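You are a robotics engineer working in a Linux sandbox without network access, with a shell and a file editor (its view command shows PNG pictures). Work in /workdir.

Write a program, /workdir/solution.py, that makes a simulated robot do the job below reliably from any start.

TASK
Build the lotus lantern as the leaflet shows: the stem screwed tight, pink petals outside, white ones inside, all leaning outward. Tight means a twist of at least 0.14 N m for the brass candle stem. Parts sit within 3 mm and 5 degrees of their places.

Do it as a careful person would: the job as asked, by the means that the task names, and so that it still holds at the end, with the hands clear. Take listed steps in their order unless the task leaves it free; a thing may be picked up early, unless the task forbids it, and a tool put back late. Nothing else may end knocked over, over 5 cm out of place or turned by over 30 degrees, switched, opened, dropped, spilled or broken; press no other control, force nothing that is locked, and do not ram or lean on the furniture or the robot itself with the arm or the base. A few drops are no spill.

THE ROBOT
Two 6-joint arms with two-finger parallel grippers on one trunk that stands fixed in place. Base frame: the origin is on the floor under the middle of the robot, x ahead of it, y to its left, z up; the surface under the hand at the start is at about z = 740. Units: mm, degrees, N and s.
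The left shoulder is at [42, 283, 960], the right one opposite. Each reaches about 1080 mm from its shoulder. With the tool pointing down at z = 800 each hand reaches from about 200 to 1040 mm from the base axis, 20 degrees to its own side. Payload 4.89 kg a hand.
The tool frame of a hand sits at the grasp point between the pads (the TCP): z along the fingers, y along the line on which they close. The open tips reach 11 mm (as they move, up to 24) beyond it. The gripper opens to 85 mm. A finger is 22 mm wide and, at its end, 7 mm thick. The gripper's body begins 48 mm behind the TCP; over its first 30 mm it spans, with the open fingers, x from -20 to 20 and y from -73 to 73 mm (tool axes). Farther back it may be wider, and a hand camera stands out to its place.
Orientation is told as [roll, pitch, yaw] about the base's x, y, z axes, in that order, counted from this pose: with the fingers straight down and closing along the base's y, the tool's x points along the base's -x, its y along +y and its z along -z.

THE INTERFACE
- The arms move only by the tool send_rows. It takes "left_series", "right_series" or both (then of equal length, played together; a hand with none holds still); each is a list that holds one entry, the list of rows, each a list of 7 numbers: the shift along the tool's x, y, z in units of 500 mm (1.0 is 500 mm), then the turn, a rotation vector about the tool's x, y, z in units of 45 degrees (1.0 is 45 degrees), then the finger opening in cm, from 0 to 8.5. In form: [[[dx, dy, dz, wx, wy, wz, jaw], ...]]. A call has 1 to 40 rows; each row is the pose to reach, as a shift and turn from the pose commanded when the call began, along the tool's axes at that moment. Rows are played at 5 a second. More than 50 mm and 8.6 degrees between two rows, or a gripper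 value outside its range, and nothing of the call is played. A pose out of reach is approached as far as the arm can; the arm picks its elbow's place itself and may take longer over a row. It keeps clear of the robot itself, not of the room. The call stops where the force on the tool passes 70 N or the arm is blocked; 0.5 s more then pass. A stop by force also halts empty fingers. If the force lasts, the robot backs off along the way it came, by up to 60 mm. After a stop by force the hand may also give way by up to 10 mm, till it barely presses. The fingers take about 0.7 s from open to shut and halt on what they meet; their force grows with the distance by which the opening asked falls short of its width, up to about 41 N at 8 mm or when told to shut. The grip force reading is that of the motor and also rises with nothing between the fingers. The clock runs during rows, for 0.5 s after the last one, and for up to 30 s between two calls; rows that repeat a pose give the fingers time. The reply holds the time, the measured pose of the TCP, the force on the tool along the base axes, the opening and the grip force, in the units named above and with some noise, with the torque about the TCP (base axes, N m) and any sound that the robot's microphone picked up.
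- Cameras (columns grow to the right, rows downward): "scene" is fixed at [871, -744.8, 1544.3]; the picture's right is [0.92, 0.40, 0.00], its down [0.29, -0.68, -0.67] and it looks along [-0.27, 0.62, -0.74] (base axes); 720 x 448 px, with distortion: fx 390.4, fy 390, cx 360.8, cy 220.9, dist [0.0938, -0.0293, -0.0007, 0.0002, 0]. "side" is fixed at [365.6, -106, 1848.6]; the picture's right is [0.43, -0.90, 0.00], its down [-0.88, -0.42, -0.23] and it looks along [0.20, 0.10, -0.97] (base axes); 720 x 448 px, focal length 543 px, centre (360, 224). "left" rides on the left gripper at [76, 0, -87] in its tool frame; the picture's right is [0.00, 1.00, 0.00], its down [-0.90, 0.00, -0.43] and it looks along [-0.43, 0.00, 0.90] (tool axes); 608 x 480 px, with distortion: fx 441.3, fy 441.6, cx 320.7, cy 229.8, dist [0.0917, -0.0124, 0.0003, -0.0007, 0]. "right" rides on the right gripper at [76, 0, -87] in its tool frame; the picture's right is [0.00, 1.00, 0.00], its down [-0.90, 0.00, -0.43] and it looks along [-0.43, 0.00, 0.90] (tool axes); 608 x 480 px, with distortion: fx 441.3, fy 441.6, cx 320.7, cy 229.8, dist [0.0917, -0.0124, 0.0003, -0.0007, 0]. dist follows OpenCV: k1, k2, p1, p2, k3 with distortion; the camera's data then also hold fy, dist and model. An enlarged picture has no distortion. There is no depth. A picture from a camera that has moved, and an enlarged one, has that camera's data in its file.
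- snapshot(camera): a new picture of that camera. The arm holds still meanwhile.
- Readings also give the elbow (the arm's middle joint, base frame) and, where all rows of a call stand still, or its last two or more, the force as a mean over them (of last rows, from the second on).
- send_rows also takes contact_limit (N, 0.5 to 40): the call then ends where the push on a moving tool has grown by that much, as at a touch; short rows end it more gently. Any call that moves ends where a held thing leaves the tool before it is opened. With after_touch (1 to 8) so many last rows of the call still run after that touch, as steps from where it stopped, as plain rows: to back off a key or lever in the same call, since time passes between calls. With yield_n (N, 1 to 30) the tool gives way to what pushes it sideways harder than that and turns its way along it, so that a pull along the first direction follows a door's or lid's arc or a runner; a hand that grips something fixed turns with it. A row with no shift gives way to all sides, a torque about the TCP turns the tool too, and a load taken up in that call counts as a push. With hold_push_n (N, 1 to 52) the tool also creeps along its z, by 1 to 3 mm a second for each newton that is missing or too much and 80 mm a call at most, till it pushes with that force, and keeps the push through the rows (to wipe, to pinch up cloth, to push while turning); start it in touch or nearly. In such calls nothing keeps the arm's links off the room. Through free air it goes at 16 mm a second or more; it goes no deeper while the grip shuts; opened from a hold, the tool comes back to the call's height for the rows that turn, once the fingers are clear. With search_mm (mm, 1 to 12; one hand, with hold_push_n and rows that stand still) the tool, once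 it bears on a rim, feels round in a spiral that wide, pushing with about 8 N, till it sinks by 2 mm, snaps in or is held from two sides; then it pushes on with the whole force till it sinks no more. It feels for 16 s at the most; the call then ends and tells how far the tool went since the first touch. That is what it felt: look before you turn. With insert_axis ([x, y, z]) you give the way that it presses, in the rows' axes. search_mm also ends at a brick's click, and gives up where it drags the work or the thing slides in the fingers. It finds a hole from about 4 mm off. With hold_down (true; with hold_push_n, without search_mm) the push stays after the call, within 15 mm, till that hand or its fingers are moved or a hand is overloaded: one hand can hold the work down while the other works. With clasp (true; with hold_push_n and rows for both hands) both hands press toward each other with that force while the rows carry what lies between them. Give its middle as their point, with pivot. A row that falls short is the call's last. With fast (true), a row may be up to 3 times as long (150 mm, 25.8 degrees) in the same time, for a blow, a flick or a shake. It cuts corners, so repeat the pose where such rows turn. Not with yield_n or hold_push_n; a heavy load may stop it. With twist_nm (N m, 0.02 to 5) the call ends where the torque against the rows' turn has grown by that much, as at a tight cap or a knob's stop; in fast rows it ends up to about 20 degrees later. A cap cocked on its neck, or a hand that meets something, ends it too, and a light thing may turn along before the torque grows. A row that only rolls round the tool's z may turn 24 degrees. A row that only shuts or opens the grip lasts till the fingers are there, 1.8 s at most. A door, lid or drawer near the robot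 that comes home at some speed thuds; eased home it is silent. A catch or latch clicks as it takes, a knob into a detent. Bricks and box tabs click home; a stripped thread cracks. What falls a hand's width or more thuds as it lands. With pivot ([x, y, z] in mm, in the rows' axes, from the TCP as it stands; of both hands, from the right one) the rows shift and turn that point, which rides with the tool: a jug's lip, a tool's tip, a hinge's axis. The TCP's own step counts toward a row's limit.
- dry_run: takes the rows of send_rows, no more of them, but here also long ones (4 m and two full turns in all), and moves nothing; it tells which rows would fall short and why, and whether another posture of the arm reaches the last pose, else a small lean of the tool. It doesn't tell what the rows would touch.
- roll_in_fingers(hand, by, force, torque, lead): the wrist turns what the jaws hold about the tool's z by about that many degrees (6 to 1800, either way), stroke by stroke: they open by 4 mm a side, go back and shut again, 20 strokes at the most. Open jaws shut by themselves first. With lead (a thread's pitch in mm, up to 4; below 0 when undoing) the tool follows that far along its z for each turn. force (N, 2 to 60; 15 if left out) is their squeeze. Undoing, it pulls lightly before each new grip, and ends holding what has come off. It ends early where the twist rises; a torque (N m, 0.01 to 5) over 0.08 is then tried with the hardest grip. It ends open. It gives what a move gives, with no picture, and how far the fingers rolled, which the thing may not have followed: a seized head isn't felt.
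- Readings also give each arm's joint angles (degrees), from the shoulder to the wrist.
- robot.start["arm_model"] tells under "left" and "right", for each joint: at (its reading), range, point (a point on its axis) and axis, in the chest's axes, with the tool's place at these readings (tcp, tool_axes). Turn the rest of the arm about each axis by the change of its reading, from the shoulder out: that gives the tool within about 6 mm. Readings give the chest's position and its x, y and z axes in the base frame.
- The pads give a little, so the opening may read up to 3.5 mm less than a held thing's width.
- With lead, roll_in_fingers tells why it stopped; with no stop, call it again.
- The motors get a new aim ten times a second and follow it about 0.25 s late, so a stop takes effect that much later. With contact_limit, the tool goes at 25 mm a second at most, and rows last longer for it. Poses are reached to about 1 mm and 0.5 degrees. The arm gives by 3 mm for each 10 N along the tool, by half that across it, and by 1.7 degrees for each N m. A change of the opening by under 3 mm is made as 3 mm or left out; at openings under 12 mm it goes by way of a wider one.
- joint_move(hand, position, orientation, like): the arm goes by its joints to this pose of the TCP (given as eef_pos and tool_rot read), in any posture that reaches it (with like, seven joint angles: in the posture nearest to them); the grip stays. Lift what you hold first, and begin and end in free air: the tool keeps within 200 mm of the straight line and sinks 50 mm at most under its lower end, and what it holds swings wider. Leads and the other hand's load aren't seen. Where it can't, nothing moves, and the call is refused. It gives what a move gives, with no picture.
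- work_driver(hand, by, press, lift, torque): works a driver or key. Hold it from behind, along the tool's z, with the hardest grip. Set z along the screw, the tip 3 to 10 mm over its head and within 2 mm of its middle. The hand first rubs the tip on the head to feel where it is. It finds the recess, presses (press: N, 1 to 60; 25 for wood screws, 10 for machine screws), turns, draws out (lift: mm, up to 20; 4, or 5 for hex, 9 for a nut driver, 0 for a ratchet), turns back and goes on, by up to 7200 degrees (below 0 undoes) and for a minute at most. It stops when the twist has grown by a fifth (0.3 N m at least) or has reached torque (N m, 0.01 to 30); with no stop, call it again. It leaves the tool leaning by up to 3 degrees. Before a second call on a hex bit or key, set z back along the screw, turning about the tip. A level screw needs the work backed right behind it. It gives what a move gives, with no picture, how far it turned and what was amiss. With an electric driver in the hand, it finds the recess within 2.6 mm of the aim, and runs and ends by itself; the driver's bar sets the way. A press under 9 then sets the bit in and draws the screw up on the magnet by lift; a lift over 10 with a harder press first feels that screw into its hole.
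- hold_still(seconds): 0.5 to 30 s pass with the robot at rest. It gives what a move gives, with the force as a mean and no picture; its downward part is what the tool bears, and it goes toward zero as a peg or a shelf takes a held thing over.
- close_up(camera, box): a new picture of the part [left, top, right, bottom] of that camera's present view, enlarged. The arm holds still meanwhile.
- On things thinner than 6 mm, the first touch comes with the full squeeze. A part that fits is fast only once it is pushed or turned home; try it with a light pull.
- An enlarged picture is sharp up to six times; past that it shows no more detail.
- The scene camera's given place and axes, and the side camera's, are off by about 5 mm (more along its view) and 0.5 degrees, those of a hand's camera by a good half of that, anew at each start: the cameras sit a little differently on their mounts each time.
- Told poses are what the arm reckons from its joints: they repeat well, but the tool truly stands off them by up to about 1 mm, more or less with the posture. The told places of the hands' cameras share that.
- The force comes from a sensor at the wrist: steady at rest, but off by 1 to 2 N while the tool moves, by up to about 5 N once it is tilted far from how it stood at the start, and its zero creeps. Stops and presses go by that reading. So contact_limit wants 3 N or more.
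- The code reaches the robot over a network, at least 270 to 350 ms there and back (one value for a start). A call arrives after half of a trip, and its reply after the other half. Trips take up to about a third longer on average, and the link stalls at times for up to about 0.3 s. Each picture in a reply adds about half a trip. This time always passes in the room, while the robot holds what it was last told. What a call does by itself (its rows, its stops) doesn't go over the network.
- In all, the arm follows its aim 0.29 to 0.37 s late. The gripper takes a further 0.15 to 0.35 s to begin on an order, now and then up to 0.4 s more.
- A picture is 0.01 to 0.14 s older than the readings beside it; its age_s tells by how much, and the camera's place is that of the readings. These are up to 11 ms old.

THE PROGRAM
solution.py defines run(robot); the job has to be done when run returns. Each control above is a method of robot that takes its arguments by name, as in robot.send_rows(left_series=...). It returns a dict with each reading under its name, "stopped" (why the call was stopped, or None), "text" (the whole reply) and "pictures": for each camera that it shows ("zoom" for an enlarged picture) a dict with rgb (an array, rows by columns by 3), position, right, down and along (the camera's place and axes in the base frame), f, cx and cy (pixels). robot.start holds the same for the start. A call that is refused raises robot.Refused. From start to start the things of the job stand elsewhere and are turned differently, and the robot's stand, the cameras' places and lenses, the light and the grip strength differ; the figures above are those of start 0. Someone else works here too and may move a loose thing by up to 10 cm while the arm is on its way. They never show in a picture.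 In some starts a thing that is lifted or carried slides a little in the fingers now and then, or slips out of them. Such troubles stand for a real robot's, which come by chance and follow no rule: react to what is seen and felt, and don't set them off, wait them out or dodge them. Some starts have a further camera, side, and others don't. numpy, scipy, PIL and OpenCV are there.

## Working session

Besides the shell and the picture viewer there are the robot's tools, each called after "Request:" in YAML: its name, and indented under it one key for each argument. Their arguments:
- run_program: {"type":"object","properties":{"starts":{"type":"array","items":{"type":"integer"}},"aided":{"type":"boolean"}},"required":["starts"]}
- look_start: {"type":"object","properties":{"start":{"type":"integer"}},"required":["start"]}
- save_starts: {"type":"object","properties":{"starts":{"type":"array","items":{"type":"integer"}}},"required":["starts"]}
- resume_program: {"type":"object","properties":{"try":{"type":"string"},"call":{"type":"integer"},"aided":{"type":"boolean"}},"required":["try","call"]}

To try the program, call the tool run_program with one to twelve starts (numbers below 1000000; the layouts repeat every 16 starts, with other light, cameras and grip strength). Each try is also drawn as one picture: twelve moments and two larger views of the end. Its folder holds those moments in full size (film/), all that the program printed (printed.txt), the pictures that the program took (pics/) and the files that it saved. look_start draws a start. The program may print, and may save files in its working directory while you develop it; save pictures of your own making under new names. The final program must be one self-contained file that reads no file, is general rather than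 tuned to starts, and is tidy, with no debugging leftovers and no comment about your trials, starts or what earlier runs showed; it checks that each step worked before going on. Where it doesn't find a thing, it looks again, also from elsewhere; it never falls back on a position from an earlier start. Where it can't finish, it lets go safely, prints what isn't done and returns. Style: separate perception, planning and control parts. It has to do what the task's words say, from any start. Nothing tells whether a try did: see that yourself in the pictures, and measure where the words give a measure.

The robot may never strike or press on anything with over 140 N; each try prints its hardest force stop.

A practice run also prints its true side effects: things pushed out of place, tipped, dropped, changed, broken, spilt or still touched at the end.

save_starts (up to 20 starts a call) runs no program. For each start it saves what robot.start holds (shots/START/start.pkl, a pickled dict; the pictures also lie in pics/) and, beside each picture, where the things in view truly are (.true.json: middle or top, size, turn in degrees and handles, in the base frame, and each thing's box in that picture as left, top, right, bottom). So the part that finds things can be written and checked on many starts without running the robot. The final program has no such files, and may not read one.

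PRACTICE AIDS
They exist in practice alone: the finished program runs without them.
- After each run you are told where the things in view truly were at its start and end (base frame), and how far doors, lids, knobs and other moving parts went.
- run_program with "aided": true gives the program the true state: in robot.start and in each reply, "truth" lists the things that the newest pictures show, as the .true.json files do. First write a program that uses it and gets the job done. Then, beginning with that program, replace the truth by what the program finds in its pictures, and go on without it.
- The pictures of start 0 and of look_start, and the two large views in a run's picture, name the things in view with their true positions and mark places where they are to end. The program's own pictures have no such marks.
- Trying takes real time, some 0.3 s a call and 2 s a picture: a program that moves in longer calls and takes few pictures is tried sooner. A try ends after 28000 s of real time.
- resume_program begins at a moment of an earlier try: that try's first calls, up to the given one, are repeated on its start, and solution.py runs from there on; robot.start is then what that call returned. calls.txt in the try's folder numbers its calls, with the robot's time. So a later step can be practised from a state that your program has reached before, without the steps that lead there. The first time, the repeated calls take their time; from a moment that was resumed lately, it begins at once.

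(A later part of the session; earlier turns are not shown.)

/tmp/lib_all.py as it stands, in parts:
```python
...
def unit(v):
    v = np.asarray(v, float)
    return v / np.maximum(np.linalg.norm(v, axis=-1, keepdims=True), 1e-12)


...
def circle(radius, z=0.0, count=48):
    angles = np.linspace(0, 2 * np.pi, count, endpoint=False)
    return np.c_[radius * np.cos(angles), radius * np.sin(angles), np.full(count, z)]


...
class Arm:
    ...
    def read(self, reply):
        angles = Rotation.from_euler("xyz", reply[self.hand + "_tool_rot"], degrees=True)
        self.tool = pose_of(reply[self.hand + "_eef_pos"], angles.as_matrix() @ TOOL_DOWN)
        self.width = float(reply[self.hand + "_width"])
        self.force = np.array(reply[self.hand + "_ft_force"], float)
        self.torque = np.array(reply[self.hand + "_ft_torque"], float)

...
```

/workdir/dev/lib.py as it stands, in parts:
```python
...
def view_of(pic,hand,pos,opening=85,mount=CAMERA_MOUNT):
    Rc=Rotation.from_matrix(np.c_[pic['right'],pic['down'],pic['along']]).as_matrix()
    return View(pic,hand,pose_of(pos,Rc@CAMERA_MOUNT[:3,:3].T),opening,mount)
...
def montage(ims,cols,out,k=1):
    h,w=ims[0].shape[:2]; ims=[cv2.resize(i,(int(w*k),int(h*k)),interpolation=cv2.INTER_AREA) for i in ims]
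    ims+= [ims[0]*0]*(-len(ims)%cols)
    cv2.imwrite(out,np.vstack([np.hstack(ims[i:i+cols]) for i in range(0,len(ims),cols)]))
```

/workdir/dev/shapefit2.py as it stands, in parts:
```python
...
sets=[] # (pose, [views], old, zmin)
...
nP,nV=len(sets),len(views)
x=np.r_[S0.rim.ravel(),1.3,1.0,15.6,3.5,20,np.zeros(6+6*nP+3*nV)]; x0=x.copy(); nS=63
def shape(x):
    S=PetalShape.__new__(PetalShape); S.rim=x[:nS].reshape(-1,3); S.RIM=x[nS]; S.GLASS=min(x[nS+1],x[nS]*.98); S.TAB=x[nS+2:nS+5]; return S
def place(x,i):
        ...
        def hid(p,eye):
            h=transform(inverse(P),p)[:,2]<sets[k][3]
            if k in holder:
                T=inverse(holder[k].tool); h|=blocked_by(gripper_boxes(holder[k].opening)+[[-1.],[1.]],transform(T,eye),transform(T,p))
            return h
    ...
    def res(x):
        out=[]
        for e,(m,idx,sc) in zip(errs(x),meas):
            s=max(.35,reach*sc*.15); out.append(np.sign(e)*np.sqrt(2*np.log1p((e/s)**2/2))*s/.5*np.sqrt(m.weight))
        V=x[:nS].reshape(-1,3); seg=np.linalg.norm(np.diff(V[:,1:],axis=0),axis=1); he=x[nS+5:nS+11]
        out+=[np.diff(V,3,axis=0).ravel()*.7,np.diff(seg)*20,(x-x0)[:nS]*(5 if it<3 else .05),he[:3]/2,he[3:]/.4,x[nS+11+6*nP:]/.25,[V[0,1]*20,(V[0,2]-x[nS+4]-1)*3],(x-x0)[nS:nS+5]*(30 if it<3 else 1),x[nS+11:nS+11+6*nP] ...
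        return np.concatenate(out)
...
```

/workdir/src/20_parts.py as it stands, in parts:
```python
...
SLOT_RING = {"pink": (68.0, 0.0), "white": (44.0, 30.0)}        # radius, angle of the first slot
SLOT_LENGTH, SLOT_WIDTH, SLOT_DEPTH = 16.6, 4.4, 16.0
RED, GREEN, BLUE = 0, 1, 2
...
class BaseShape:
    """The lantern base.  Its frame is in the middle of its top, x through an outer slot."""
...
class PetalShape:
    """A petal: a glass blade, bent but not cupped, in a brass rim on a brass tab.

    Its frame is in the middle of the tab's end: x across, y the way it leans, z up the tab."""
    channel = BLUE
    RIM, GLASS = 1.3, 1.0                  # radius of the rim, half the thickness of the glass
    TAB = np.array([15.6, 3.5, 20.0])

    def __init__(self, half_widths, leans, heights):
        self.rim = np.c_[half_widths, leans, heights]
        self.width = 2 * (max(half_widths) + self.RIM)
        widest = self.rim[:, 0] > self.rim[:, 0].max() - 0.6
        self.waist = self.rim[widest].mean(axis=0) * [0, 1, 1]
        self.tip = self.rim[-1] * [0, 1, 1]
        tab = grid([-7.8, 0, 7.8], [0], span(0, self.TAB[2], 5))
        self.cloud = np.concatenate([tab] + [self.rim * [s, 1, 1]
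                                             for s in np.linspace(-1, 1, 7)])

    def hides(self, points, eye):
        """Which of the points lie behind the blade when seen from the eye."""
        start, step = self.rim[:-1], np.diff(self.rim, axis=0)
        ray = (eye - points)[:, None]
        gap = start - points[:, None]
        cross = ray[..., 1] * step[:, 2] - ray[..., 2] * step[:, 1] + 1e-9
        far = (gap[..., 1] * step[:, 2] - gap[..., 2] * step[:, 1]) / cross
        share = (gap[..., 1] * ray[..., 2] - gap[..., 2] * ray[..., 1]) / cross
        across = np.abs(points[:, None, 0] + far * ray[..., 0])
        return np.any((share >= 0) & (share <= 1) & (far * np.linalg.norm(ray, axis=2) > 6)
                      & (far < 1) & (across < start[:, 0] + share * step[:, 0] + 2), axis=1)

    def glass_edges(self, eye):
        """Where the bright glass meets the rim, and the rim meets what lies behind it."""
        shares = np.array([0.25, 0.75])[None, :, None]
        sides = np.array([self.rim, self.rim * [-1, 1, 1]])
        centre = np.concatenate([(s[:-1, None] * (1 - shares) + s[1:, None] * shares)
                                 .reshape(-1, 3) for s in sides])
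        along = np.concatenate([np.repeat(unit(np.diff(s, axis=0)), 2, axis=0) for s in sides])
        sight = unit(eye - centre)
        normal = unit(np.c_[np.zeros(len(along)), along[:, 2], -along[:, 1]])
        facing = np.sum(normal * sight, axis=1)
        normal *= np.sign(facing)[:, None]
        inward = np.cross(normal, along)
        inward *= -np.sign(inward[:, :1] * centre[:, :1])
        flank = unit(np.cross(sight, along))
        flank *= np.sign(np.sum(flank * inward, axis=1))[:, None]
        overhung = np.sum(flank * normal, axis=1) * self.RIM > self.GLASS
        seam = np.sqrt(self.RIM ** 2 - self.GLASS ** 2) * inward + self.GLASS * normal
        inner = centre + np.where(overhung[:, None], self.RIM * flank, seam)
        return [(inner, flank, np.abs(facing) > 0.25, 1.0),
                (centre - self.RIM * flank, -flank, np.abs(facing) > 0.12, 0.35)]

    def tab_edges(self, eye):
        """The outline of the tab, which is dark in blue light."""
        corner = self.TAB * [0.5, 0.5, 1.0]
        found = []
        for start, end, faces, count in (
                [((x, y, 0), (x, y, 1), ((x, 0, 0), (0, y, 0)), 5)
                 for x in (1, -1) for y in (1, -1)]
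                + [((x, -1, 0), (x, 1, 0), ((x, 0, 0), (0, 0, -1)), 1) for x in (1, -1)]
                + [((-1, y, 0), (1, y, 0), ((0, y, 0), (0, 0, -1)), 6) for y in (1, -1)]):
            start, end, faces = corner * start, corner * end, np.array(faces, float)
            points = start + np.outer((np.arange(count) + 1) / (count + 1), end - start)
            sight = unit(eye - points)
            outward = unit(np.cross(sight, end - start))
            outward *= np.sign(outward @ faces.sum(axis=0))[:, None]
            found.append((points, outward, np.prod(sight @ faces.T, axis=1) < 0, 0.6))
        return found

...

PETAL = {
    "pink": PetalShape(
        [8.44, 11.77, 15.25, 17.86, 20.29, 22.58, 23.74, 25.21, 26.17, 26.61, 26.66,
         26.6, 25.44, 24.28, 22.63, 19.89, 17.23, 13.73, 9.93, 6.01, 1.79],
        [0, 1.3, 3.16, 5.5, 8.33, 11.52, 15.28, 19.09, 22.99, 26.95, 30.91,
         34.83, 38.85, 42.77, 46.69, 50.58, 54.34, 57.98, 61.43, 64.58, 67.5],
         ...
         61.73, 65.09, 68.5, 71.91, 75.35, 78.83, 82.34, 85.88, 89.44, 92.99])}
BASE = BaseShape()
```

```bash
cd /workdir; sed -i 's/if k in holder:/if k in holder and v.hand!=holder[k].hand:/' dev/shapefit2.py; (OMP_NUM_THREADS=1 python3 dev/shapefit2.py pink > /tmp/p.txt 2>&1 &  OMP_NUM_THREADS=1 python3 dev/shapefit2.py white > /tmp/w.txt 2>&1; wait); tail -n 13 /tmp/p.txt /tmp/w.txt
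```

```text
==> /tmp/p.txt <==
0.8 [0.37, 0.34, 0.33, 1.07, 0.53, 0.5, 0.81, 0.4, 0.4, 0.38, 0.46, 0.45, 0.45, 0.45, 0.51, 0.37, 0.43, 0.5, 0.38]
0.6 [0.36, 0.4, 0.27, 1.15, 0.39, 0.57, 1.07, 0.36, 0.29, 0.38, 0.32, 0.29, 0.36, 0.34, 0.41, 0.31, 0.34, 0.55, 0.35]
0.5 [0.36, 0.37, 0.3, 1.23, 0.39, 0.44, 1.12, 0.35, 0.23, 0.37, 0.22, 0.24, 0.28, 0.32, 0.34, 0.26, 0.32, 0.52, 0.32]
array([[ 9.58, 13.04, 16.24, 18.68, 21.1 , 23.07, 24.16, 25.6 , 26.43, 26.85, 26.92, 26.91, 25.9 , 24.72, 23.42, 20.87, 18.34, 15.28, 11.69,  7.98,  4.1 ],
       [ 0.03,  1.37,  3.  ,  5.23,  7.88, 10.88, 14.37, 17.9 , 21.51, 25.16, 28.81, 32.43, 36.18, 39.87, 43.54, 47.23, 50.76, 54.18, 57.43, 60.38, 63.15],
       [20.93, 25.25, 29.46, 33.37, 36.96, 40.23, 42.94, 45.53, 47.94, 50.21, 52.35, 54.45, 56.14, 57.88, 59.58, 61.23, 63.17, 65.28, 67.63, 70.34, 73.24]]) 1.3644842874350072 1.0552392778068123 [15.7   2.99 19.92] [ 2.86  1.27 -3.02 -0.01  0.05 -0.1 ]
[[ 0.09  0.13 -0.09 -0.26  0.18  0.12 -0.25  0.08 -0.02  0.12 -0.15  0.08 -0.04  0.01  0.09 -0.09 -0.2   0.08  0.12]
 [ 0.26  0.24 -0.05  0.39  0.01 -0.21 -0.64  0.01 -0.04 -0.28  0.1   0.09  0.06  0.08  0.12 -0.12  0.13 -0.19  0.06]
 [ 0.4   0.45 -0.03 -0.1  -0.3  -0.05 -0.38  0.01  0.02  0.08  0.16 -0.42  0.02  0.14 -0.17  0.17 -0.19  0.22 -0.03]]
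[562.5   96.89 930.12] [ -1.46   1.63 177.32]
[535.89 305.56 746.7 ] [ -5.81  -0.18 -90.22]
[504.7  364.24 741.52] [-49.48  -0.22 122.36]
[493.71 206.75 741.52] [-36.98  -0.1  -61.87]

==> /tmp/w.txt <==
0.6 [0.55, 0.43, 0.22, 0.41, 0.57, 0.38, 0.53, 0.48, 0.42, 0.58, 0.28, 0.44, 0.41, 0.36, 0.32, 0.11, 0.73, 0.27, 0.23, 0.6, 0.61, 0.44, 0.4]
0.5 [0.55, 0.43, 0.21, 0.41, 0.49, 0.38, 0.54, 0.46, 0.38, 0.59, 0.27, 0.45, 0.42, 0.35, 0.21, 0.12, 0.67, 0.23, 0.23, 0.57, 0.61, 0.42, 0.39]
array([[10.12, 12.02, 13.94, 15.84, 17.63, 18.55, 19.65, 20.4 , 20.75, 20.86, 20.89, 20.26, 19.29, 18.42, 16.66, 14.73, 12.6 ,  9.86,  7.1 ,  4.27,  1.21],
       [ 0.03,  0.61,  1.33,  2.29,  3.39,  4.92,  6.48,  8.03,  9.55, 11.08, 12.51, 14.04, 15.51, 16.86, 18.16, 19.29, 20.24, 21.04, 21.54, 21.74, 21.7 ],
       [22.96, 26.82, 30.64, 34.4 , 38.1 , 41.63, 45.12, 48.58, 52.03, 55.42, 58.8 , 62.09, 65.35, 68.62, 71.86, 75.14, 78.45, 81.81, 85.21, 88.65, 92.09]]) 1.167396713313996 0.877675003741399 [15.32  3.54 21.77] [ 1.68  1.9   5.21  0.35 -0.63  0.01]
[[-0.05 -0.08 -0.77  0.15  0.76 -0.1   0.02  0.18  0.04 -0.06 -0.08  0.03 -1.06 -0.01  0.23  0.8  -0.41 -0.05  0.03  0.44 -0.53  0.13  0.41]
 [ 0.36  0.56 -0.26 -0.85  0.2  -0.14  0.89  0.25 -0.31 -0.71  0.02  0.4   0.18 -0.69 -0.06  0.17 -0.26  0.29 -0.21  0.18  0.09 -0.19  0.11]
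 [ 0.22  0.3  -0.34 -0.89  0.72  0.91 -0.32 -0.37 -0.31 -0.19  0.28  0.36  0.06  0.19 -0.23 -0.39 -0.68  0.76  0.   -0.08 -0.68  0.21  0.47]]
[479.91   0.79 870.09] [ 61.13  -0.11 179.54]
[559.38 100.31 930.3 ] [ -0.55   0.5  179.84]
[ 749.49 -362.93  746.62] [ -4.14  -0.44 -86.87]
[ 591.07 -544.43  751.29] [108.92  -0.05 -95.1 ]
[ 664.21 -191.67  743.53] [ 92.82  -0.77 -26.88]
```

View /workdir/v/sf_white.png

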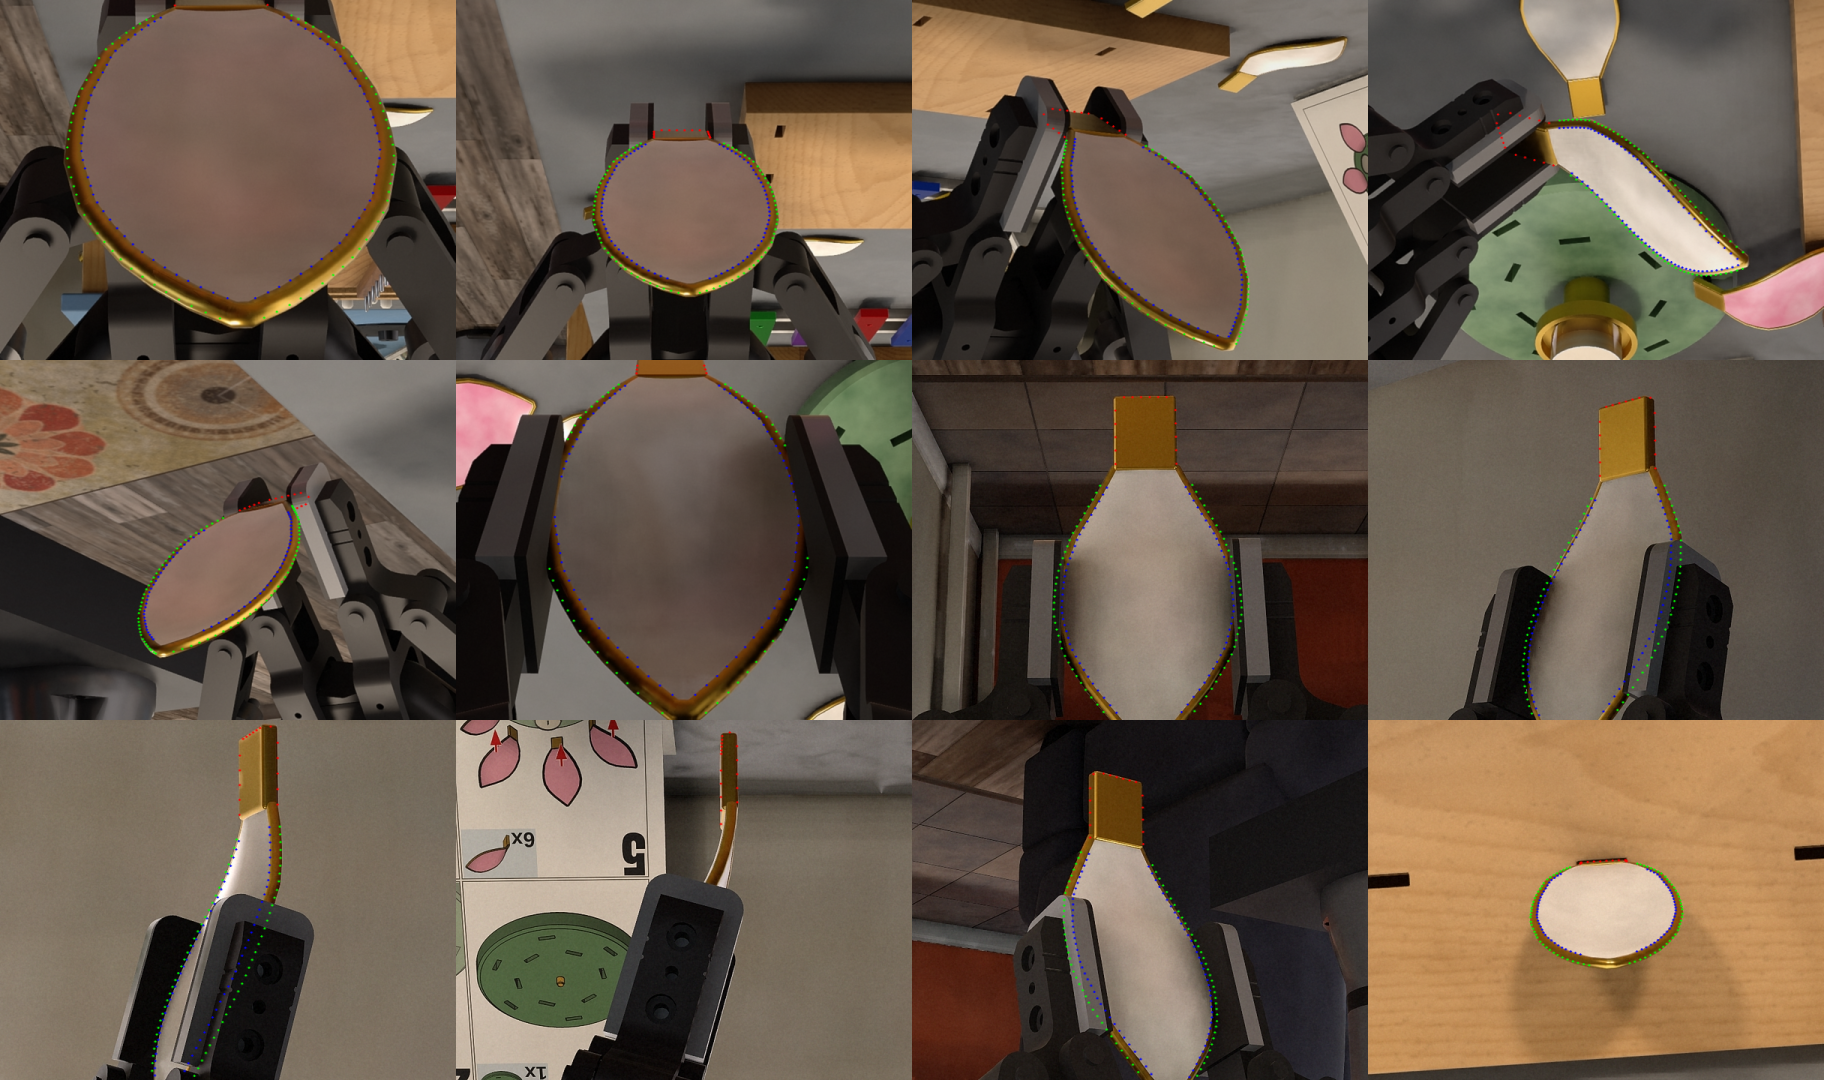

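```bash
cd /workdir; cat > /tmp/t.py <<'E'
import cv2,numpy as np
a=cv2.imread('runs/004_start3/pl0.png'); b=cv2.imread('runs/004_start3/wl0.png'); c=cv2.imread('runs/004_start3/ws1.png'); d=cv2.imread('runs/004_start3/ps1.png')
import matplotlib; matplotlib.use('Agg')
E
python3 /tmp/t.py 2>&1 | tail -1
cat > /tmp/t.py <<'E'
import cv2,numpy as np
ims=[]
for f,seed in (('ps1',(290,260)),('pl0',(280,200)),('ws1',(320,250)),('wl0',(320,220))):
    im=cv2.imread('runs/004_start3/%s.png'%f); k=3
    B=cv2.resize(cv2.GaussianBlur(im[...,0].astype(np.float32),(0,0),.6),None,fx=k,fy=k,interpolation=cv2.INTER_CUBIC)
    m=(B>0.55*B[seed[1]*k,seed[0]*k]).astype(np.uint8); m=cv2.morphologyEx(m,cv2.MORPH_OPEN,np.ones((7,7),np.uint8))
    n,l=cv2.connectedComponents(m); m=(l==l[seed[1]*k,seed[0]*k]).astype(np.uint8)
    c=max(cv2.findContours(m,cv2.RETR_EXTERNAL,cv2.CHAIN_APPROX_NONE)[0],key=len)
    p=cv2.approxPolyDP(c,2.2,True); big=cv2.resize(im,None,fx=k,fy=k,interpolation=cv2.INTER_CUBIC)
    for q in p[:,0]: cv2.circle(big,tuple(int(v) for v in q),7,(255,0,0),-1)
    x=seed[0]*k; ims.append(big[:,max(0,x-420):x+420])
cv2.imwrite('v/m.png',cv2.resize(np.hstack(ims),None,fx=.55,fy=.55,interpolation=cv2.INTER_AREA))
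E
python3 /tmp/t.py
```

```text
ModuleNotFoundError: No module named 'matplotlib'
```

View /workdir/v/m.png

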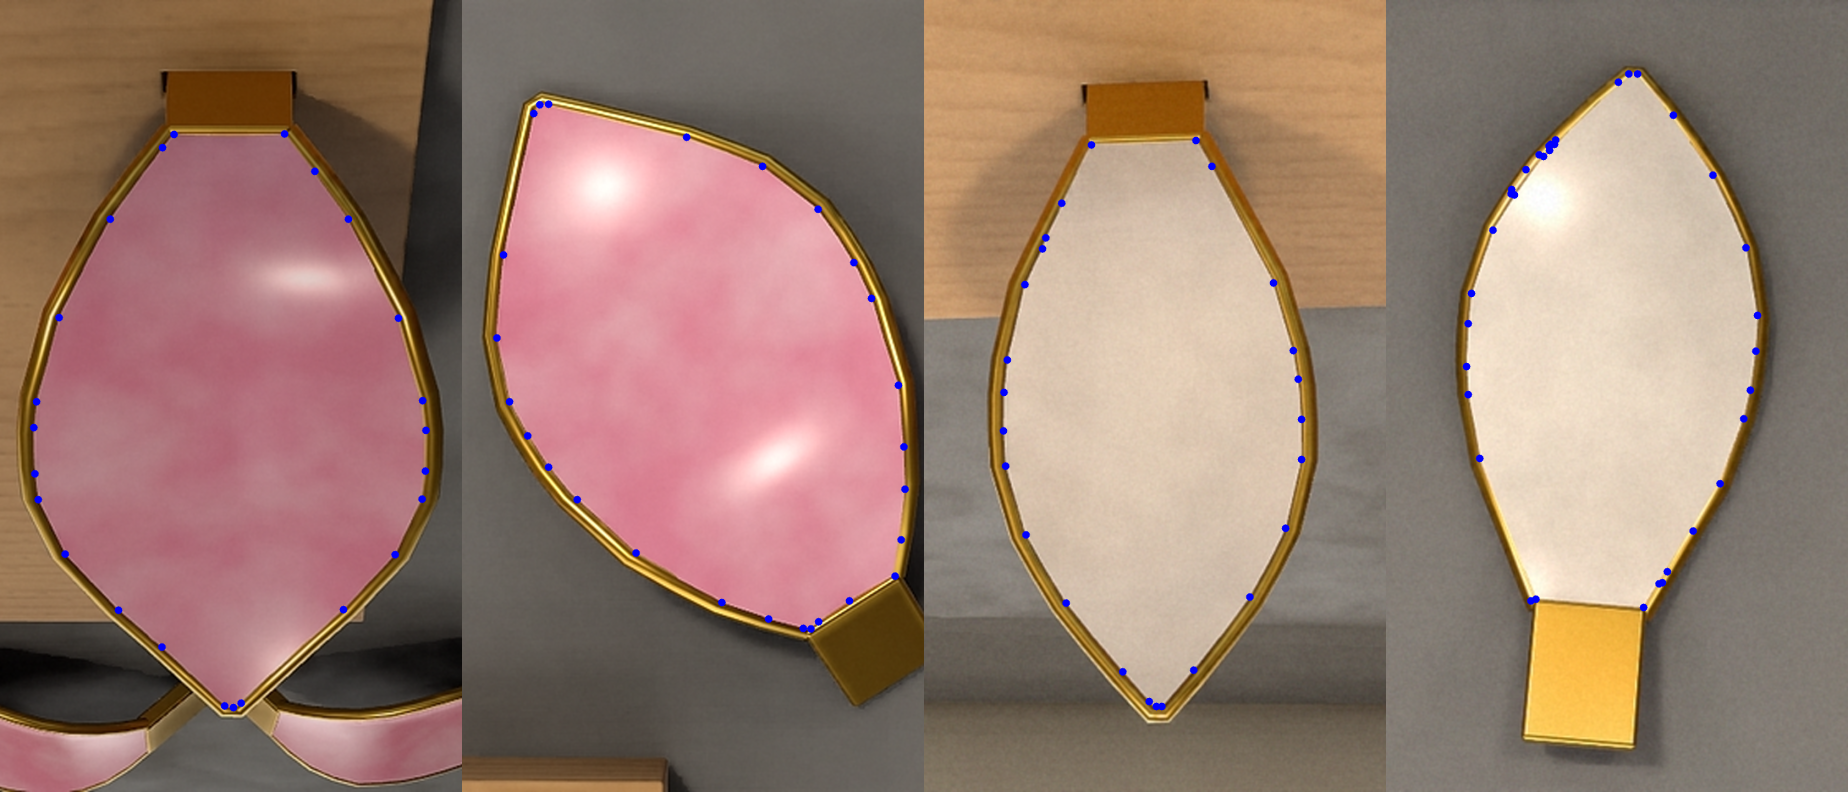

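```bash
cd /workdir; python3 - <<'E'
s=open('src/20_parts.py').read()
old=s[s.index("    def glass_edges(self, eye):"):s.index("    def tab_edges(self, eye):")]
new='''    def glass_edges(self, eye):
        """Where the bright glass meets the rim, and the rim meets what lies behind it."""
        sight = unit(eye - self.wire)
        facing = np.sum(self.normal * sight, axis=1)
        normal = self.normal * np.sign(facing)[:, None]
        flank = unit(np.cross(sight, self.along))
        flank *= np.sign(np.sum(flank * self.inward, axis=1))[:, None]
        overhung = np.sum(flank * normal, axis=1) * self.RIM > self.GLASS
        seam = np.sqrt(self.RIM ** 2 - self.GLASS ** 2) * self.inward + self.GLASS * normal
        inner = self.wire + np.where(overhung[:, None], self.RIM * flank, seam)
        return [(inner, flank, np.abs(facing) > np.where(self.free, 0.25, 0.5), 1.0),
                (self.wire - self.RIM * flank, -flank, self.free & (np.abs(facing) > 0.12), 0.35)]

'''
s=s.replace(old,new)
s=s.replace('''        self.cloud = np.concatenate([tab] + [self.rim * [s, 1, 1]
                                             for s in np.linspace(-1, 1, 7)])
''','''        self.cloud = np.concatenate([tab] + [self.rim * [s, 1, 1]
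                                             for s in np.linspace(-1, 1, 7)])
        self.trace_rim()

    def trace_rim(self):
        """Points all round the rim's wire, each with its directions."""
        loop = np.concatenate([self.rim, self.rim[::-1] * [-1, 1, 1], self.rim[:1]])
        rise = unit(np.diff(self.rim, axis=0) * [0, 1, 1])
        rise = np.concatenate([rise, rise[-1:], rise[::-1], rise[:1]])
        counts = [2] * (len(self.rim) - 1)
        counts = counts + [1] + counts + [6]
        piece = np.repeat(np.arange(len(counts)), counts)
        share = np.concatenate([(np.arange(n) + 0.5) / n for n in counts])
        self.wire = loop[piece] + share[:, None] * np.diff(loop, axis=0)[piece]
        self.along = unit(np.diff(loop, axis=0))[piece]
        self.normal = np.cross(rise, [1, 0, 0])[piece]
        self.inward = np.cross(self.along, self.normal)
        self.free = piece < len(counts) - 1
''')
s=s.replace("TAB = np.array([15.6, 3.5, 20.0])","TAB = np.array([15.7, 3.3, 20.0])")
open('src/20_parts.py','w').write(s)
s=open('dev/shapefit2.py').read()
s=s.replace("S.TAB=x[nS+2:nS+5]; return S","S.TAB=x[nS+2:nS+5]; S.trace_rim(); return S")
s=s.replace("x=np.r_[S0.rim.ravel(),1.3,1.0,15.6,3.5,20,","""from scipy.interpolate import interp1d
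V=np.vstack([[8.2,0,20],S0.rim[1 if kind=='pink' else 0:]]); a=np.r_[0,np.cumsum(np.linalg.norm(np.diff(V[:,1:],axis=0),axis=1))]; V=interp1d(a,V,axis=0)(np.linspace(0,a[-1],21)); V[-1,0]=1.2
x=np.r_[V.ravel(),1.3,1.0,15.7,3.3,20,""")
s=s.replace("[V[0,1]*20,(V[0,2]-x[nS+4]-1)*3],(x-x0)[nS:nS+5]*(30 if it<3 else 1),","[V[0,1]*20,(V[0,2]-x[nS+4])*10,(V[-1,0]-1.2)*5],(x-x0)[nS:nS+5]*(30 if it<3 else np.array([1,1,10,30,1])),[x[nS+11+6*k+3]/.12 for k in range(nP) if sets[k][2]],")
s=s.replace("he[:3]/2,he[3:]/.4","he[:3]/1.5,he[3:]/.3")
open('dev/shapefit2.py','w').write(s)
E
python3 - <<'E'
exec(open('/workdir/dev/lib.py').read())
S=PETAL['pink']; print(S.wire[[5,40,45,83]],S.inward[[5,40,45,83]],S.normal[[5,40,45,83]])
E
(OMP_NUM_THREADS=1 python3 dev/shapefit2.py pink > /tmp/p.txt 2>&1 &  OMP_NUM_THREADS=1 python3 dev/shapefit2.py white > /tmp/w.txt 2>&1; wait); tail -n 13 /tmp/p.txt /tmp/w.txt
```

```text
[[ 17.21   4.92  32.55]
 [  0.    67.5   71.43]
 [-10.88  60.57  65.05]
 [ -1.41   0.    21.06]] [[-0.87  0.26  0.43]
 [-0.   -0.69 -0.72]
 [ 0.74 -0.56 -0.38]
 [-0.    0.28  0.96]] [[ 0.    0.86 -0.51]
 [ 0.    0.72 -0.69]
 [ 0.    0.56 -0.83]
 [ 0.    0.96 -0.28]]
==> /tmp/p.txt <==
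0.8 [0.42, 0.38, 0.56, 1.09, 0.65, 0.65, 0.82, 0.48, 0.43, 0.38, 0.57, 0.46, 0.51, 0.51, 0.49, 0.32, 0.55, 0.57, 0.41]
0.6 [0.4, 0.39, 0.38, 1.07, 0.59, 0.58, 0.99, 0.44, 0.33, 0.39, 0.45, 0.3, 0.43, 0.44, 0.44, 0.38, 0.51, 0.6, 0.35]
0.5 [0.39, 0.42, 0.32, 1.06, 0.68, 0.6, 0.98, 0.43, 0.27, 0.43, 0.38, 0.23, 0.34, 0.35, 0.4, 0.41, 0.43, 0.54, 0.34]
array([[ 7.56, 11.13, 14.71, 17.55, 19.9 , 22.33, 23.62, 24.97, 26.12, 26.65, 26.79, 26.84, 26.01, 24.69, 23.3 , 20.46, 17.67, 13.97,  9.86,  5.62,  1.09],
       [-0.  ,  0.92,  2.77,  4.87,  7.52, 10.52, 14.  , 17.67, 21.37, 25.19, 29.04, 32.88, 36.9 , 40.93, 44.99, 49.1 , 53.06, 56.9 , 60.5 , 63.77, 66.77],
       [18.38, 22.97, 27.25, 31.39, 35.14, 38.57, 41.42, 43.97, 46.42, 48.66, 50.79, 52.9 , 54.64, 56.39, 58.12, 59.83, 61.91, 64.21, 66.92, 70.04, 73.43]]) 1.3595592582395941 1.090840089057338 [15.61  3.3  18.39] [ 2.71  1.19 -2.24 -0.01  0.08 -0.12]
[[ 0.12  0.15 -0.06 -0.28  0.17  0.11 -0.31  0.1   0.    0.18 -0.14  0.02 -0.06  0.    0.05 -0.05 -0.15  0.01  0.14]
 [ 0.14  0.13  0.09  0.11  0.05 -0.21 -0.43  0.11 -0.05 -0.3   0.07  0.1   0.06  0.11  0.19 -0.19  0.17 -0.2   0.03]
 [ 0.36  0.42 -0.04 -0.14 -0.28  0.   -0.35  0.02  0.03  0.09  0.18 -0.45  0.04  0.11 -0.17  0.17 -0.2   0.28 -0.08]]
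[562.49  96.7  930.33] [  0.2    1.61 177.32]
[536.23 305.54 746.67] [ -4.06  -0.2  -90.2 ]
[504.31 364.29 741.23] [-47.82  -0.37 122.45]
[494.01 206.94 741.28] [-35.2   -0.1  -61.82]

==> /tmp/w.txt <==
0.6 [0.57, 0.38, 0.25, 0.43, 0.58, 0.3, 0.53, 0.5, 0.34, 0.48, 0.34, 0.48, 0.43, 0.41, 0.78, 0.16, 0.75, 0.3, 0.26, 0.61, 0.61, 0.52, 0.46]
0.5 [0.58, 0.36, 0.25, 0.44, 0.56, 0.29, 0.56, 0.55, 0.28, 0.45, 0.32, 0.46, 0.43, 0.42, 0.77, 0.13, 0.76, 0.25, 0.25, 0.61, 0.62, 0.47, 0.45]
array([[ 7.99, 10.05, 12.03, 14.  , 16.03, 17.79, 18.71, 19.88, 20.51, 20.8 , 20.87, 20.73, 19.71, 18.87, 17.35, 15.25, 13.06, 10.23,  7.27,  4.32,  0.96],
       [-0.03,  0.16,  0.73,  1.53,  2.58,  3.79,  5.46,  7.13,  8.76, 10.4 , 12.  , 13.57, 15.25, 16.75, 18.21, 19.52, 20.61, 21.53, 22.13, 22.35, 22.42],
       [18.75, 22.82, 26.85, 30.82, 34.72, 38.56, 42.21, 45.84, 49.46, 53.04, 56.61, 60.16, 63.62, 67.12, 70.59, 74.09, 77.63, 81.2 , 84.81, 88.46, 92.12]]) 1.1781505550716556 0.8968834524044565 [15.59  3.32 18.76] [ 0.93  1.85  4.95  0.35 -0.47 -0.07]
[[-0.05 -0.09 -0.77  0.16  0.75 -0.13 -0.01  0.11  0.05 -0.01 -0.01 -0.01 -0.92  0.09  0.18  0.66 -0.23 -0.07 -0.02  0.32 -0.52  0.24  0.28]
 [ 0.35  0.55 -0.24 -0.82  0.17 -0.08  0.83  0.23 -0.26 -0.72 -0.01  0.34  0.12 -0.58 -0.04  0.16 -0.35  0.25 -0.13  0.23  0.17 -0.2   0.03]
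 [ 0.2   0.28 -0.34 -0.84  0.7   0.88 -0.27 -0.45 -0.35 -0.08  0.27  0.37  0.02  0.17 -0.19 -0.37 -0.4   0.68 -0.08 -0.19 -0.78  0.17  0.61]]
[479.9    0.74 870.16] [ 61.6   -0.13 179.54]
[559.37 100.26 930.28] [ -0.04   0.49 179.71]
[ 749.4  -363.03  746.63] [ -3.76  -0.45 -86.66]
[ 591.   -544.18  751.16] [109.37  -0.05 -94.84]
[ 664.03 -191.51  743.69] [ 93.4   -0.76 -26.71]
```

```bash
cd /workdir; sed -i 's/1.3,1.0,15.7,3.3,20,/1.27,1.0,15.6,3.3,18.6,/; s/np.array(\[1,1,10,30,1\])/100/' dev/shapefit2.py; sed -i 's/V=np.vstack(\[\[8.2,0,20\]/V=np.vstack([[7.8,0,18.6]/' dev/shapefit2.py; (OMP_NUM_THREADS=1 python3 dev/shapefit2.py pink > /tmp/p.txt 2>&1 &  OMP_NUM_THREADS=1 python3 dev/shapefit2.py white > /tmp/w.txt 2>&1; wait); tail -n 12 /tmp/p.txt /tmp/w.txt
python3 - <<'E'
import pickle,textwrap
s=open('/workdir/src/20_parts.py').read()
out='PETAL = {\n'
for k in ('pink','white'):
    V=pickle.load(open('/workdir/dev/%s2.pkl'%k,'rb'))[0]
    rows=[textwrap.fill('['+', '.join('%.2f'%(abs(v)) for v in col)+']',96,initial_indent=' '*8,subsequent_indent=' '*9) for col in V.T]
    out+='    "%s": PetalShape(\n'%k+',\n'.join(rows)+'),\n'
out=out[:-2]+'}\n'
s=s[:s.index('PETAL = {')]+out+s[s.index('BASE = BaseShape()'):]
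s=s.replace("RIM, GLASS = 1.3, 1.0  ","RIM, GLASS = 1.27, 1.0 ").replace("[15.7, 3.3, 20.0]","[15.6, 3.3, 18.6]").replace("16.6, 4.4, 16.0","16.6, 4.4, 14.0")
open('/workdir/src/20_parts.py','w').write(s)
print(out)
E
```

```text
==> /tmp/p.txt <==
0.6 [0.39, 0.36, 0.38, 1.02, 0.65, 0.56, 0.96, 0.44, 0.32, 0.74, 0.45, 0.39, 0.44, 0.41, 0.44, 0.39, 0.39, 0.68, 0.38]
0.5 [0.38, 0.38, 0.36, 0.95, 0.61, 0.59, 0.82, 0.43, 0.27, 0.69, 0.43, 0.36, 0.38, 0.36, 0.41, 0.35, 0.39, 0.65, 0.4]
array([[ 7.61, 11.2 , 14.72, 17.56, 19.87, 22.29, 23.58, 24.9 , 26.07, 26.61, 26.79, 26.82, 26.12, 24.77, 23.37, 20.56, 17.74, 14.03,  9.9 ,  5.64,  1.08],
       [-0.03,  0.95,  2.75,  4.83,  7.45, 10.42, 13.85, 17.51, 21.2 , 25.  , 28.85, 32.72, 36.75, 40.81, 44.9 , 49.04, 53.02, 56.89, 60.5 , 63.78, 66.8 ],
       [18.42, 22.96, 27.22, 31.33, 35.07, 38.48, 41.36, 43.89, 46.35, 48.59, 50.73, 52.83, 54.62, 56.37, 58.12, 59.81, 61.91, 64.21, 66.92, 70.06, 73.46]]) 1.304032321978969 0.9982458868558631 [15.6  3.3 18.6] [ 3.27  1.32 -1.86  0.03 -0.02 -0.15]
[[ 0.12  0.16 -0.05 -0.27  0.15  0.08 -0.32  0.13  0.03  0.23 -0.2  -0.05 -0.06  0.05  0.06 -0.06 -0.06  0.01  0.06]
 [ 0.09  0.09  0.12  0.01  0.11 -0.16 -0.42  0.15 -0.37  0.76 -0.19 -0.05 -0.27  0.11  0.22 -0.22  0.13 -0.27  0.14]
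 [ 0.3   0.36  0.03 -0.09 -0.22 -0.05 -0.4   0.07  0.16 -0.88  0.43 -0.18  0.26  0.21 -0.19  0.19 -0.16  0.22 -0.06]]
[562.49  96.73 930.31] [  0.22   1.6  177.33]
[536.21 305.17 746.77] [ -3.99  -0.28 -90.13]
[504.3  364.36 741.16] [-47.8   -0.22 122.45]
[493.98 206.96 741.24] [-35.23  -0.08 -61.86]

==> /tmp/w.txt <==
0.5 [0.5, 0.35, 0.26, 0.47, 0.52, 0.31, 0.62, 0.63, 0.22, 0.46, 0.39, 0.37, 0.39, 0.39, 0.68, 0.15, 0.8, 0.28, 0.25, 0.74, 0.61, 0.4, 0.51]
array([[ 7.97,  9.99, 11.95, 13.91, 15.89, 17.68, 18.62, 19.77, 20.43, 20.76, 20.83, 20.75, 19.79, 18.9 , 17.56, 15.4 , 13.25, 10.41,  7.39,  4.4 ,  0.97],
       [-0.06,  0.08,  0.66,  1.45,  2.48,  3.68,  5.32,  6.98,  8.59, 10.22, 11.81, 13.37, 15.04, 16.55, 18.02, 19.37, 20.51, 21.44, 22.09, 22.31, 22.4 ],
       [18.71, 22.76, 26.75, 30.7 , 34.57, 38.38, 42.  , 45.59, 49.18, 52.73, 56.26, 59.78, 63.21, 66.7 , 70.18, 73.7 , 77.29, 80.93, 84.6 , 88.33, 92.06]]) 1.2540904897736302 1.003044703262354 [15.6  3.3 18.6] [ 0.69  1.96  4.92  0.38 -0.42 -0.1 ]
[[-0.07 -0.11 -0.75  0.22  0.72 -0.14 -0.03  0.14  0.08 -0.02 -0.04 -0.05 -0.92  0.    0.31  0.66 -0.22 -0.1   0.01  0.31 -0.55  0.29  0.26]
 [ 0.3   0.48 -0.2  -0.83  0.25  0.01  0.82  0.23 -0.3  -0.75 -0.01  0.35  0.12 -0.6  -0.05  0.18 -0.37  0.27 -0.13  0.23  0.17 -0.23  0.06]
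 [ 0.17  0.23 -0.34 -0.77  0.7   0.83 -0.25 -0.45 -0.33 -0.11  0.31  0.36  0.05  0.25 -0.26 -0.4  -0.42  0.67 -0.06 -0.19 -0.85  0.2   0.65]]
[479.84   0.77 870.32] [ 61.63  -0.17 179.55]
[559.37 100.21 930.34] [  0.01   0.5  179.68]
[ 749.46 -363.06  746.7 ] [ -3.79  -0.41 -86.44]
[ 590.96 -544.15  751.14] [109.41  -0.04 -94.78]
[ 663.93 -191.51  743.71] [ 93.43  -0.77 -26.62]
PETAL = {
    "pink": PetalShape(
        [7.61, 11.20, 14.72, 17.56, 19.87, 22.29, 23.58, 24.90, 26.07, 26.61, 26.79, 26.82,
         26.12, 24.77, 23.37, 20.56, 17.74, 14.03, 9.90, 5.64, 1.08],
        [0.03, 0.95, 2.75, 4.83, 7.45, 10.42, 13.85, 17.51, 21.20, 25.00, 28.85, 32.72, 36.75,
         40.81, 44.90, 49.04, 53.02, 56.89, 60.50, 63.78, 66.80],
        [18.42, 22.96, 27.22, 31.33, 35.07, 38.48, 41.36, 43.89, 46.35, 48.59, 50.73, 52.83,
         54.62, 56.37, 58.12, 59.81, 61.91, 64.21, 66.92, 70.06, 73.46]),
    "white": PetalShape(
        [7.97, 9.99, 11.95, 13.91, 15.89, 17.68, 18.62, 19.77, 20.43, 20.76, 20.83, 20.75,
         19.79, 18.90, 17.56, 15.40, 13.25, 10.41, 7.39, 4.40, 0.97],
        [0.06, 0.08, 0.66, 1.45, 2.48, 3.68, 5.32, 6.98, 8.59, 10.22, 11.81, 13.37, 15.04,
         16.55, 18.02, 19.37, 20.51, 21.44, 22.09, 22.31, 22.40],
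        [18.71, 22.76, 26.75, 30.70, 34.57, 38.38, 42.00, 45.59, 49.18, 52.73, 56.26, 59.78,
         63.21, 66.70, 70.18, 73.70, 77.29, 80.93, 84.60, 88.33, 92.06])}
```

```bash
cd /workdir; cat > /tmp/t.py <<'E'
exec(open('/workdir/dev/lib.py').read())
def survey(n):
    f=glob.glob('runs/00[78]_start%d/survey.pkl'%(n+16))[0]
    return [view_of(p,h,e) for h,p,e,r in pickle.load(open(f,'rb'))]
for n in (2,6):
    vs=survey(n); montage([np.ascontiguousarray(vs[i].rgb[::-1,::-1,::-1]) for i in (4,5,2,3,0,1)],2,'v/s%d.png'%n,.8)
cv2.imwrite('v/m.png',np.hstack([cv2.imread('v/s2.png'),cv2.imread('v/s6.png')]))
E
python3 /tmp/t.py
```

```text
(no output)
```

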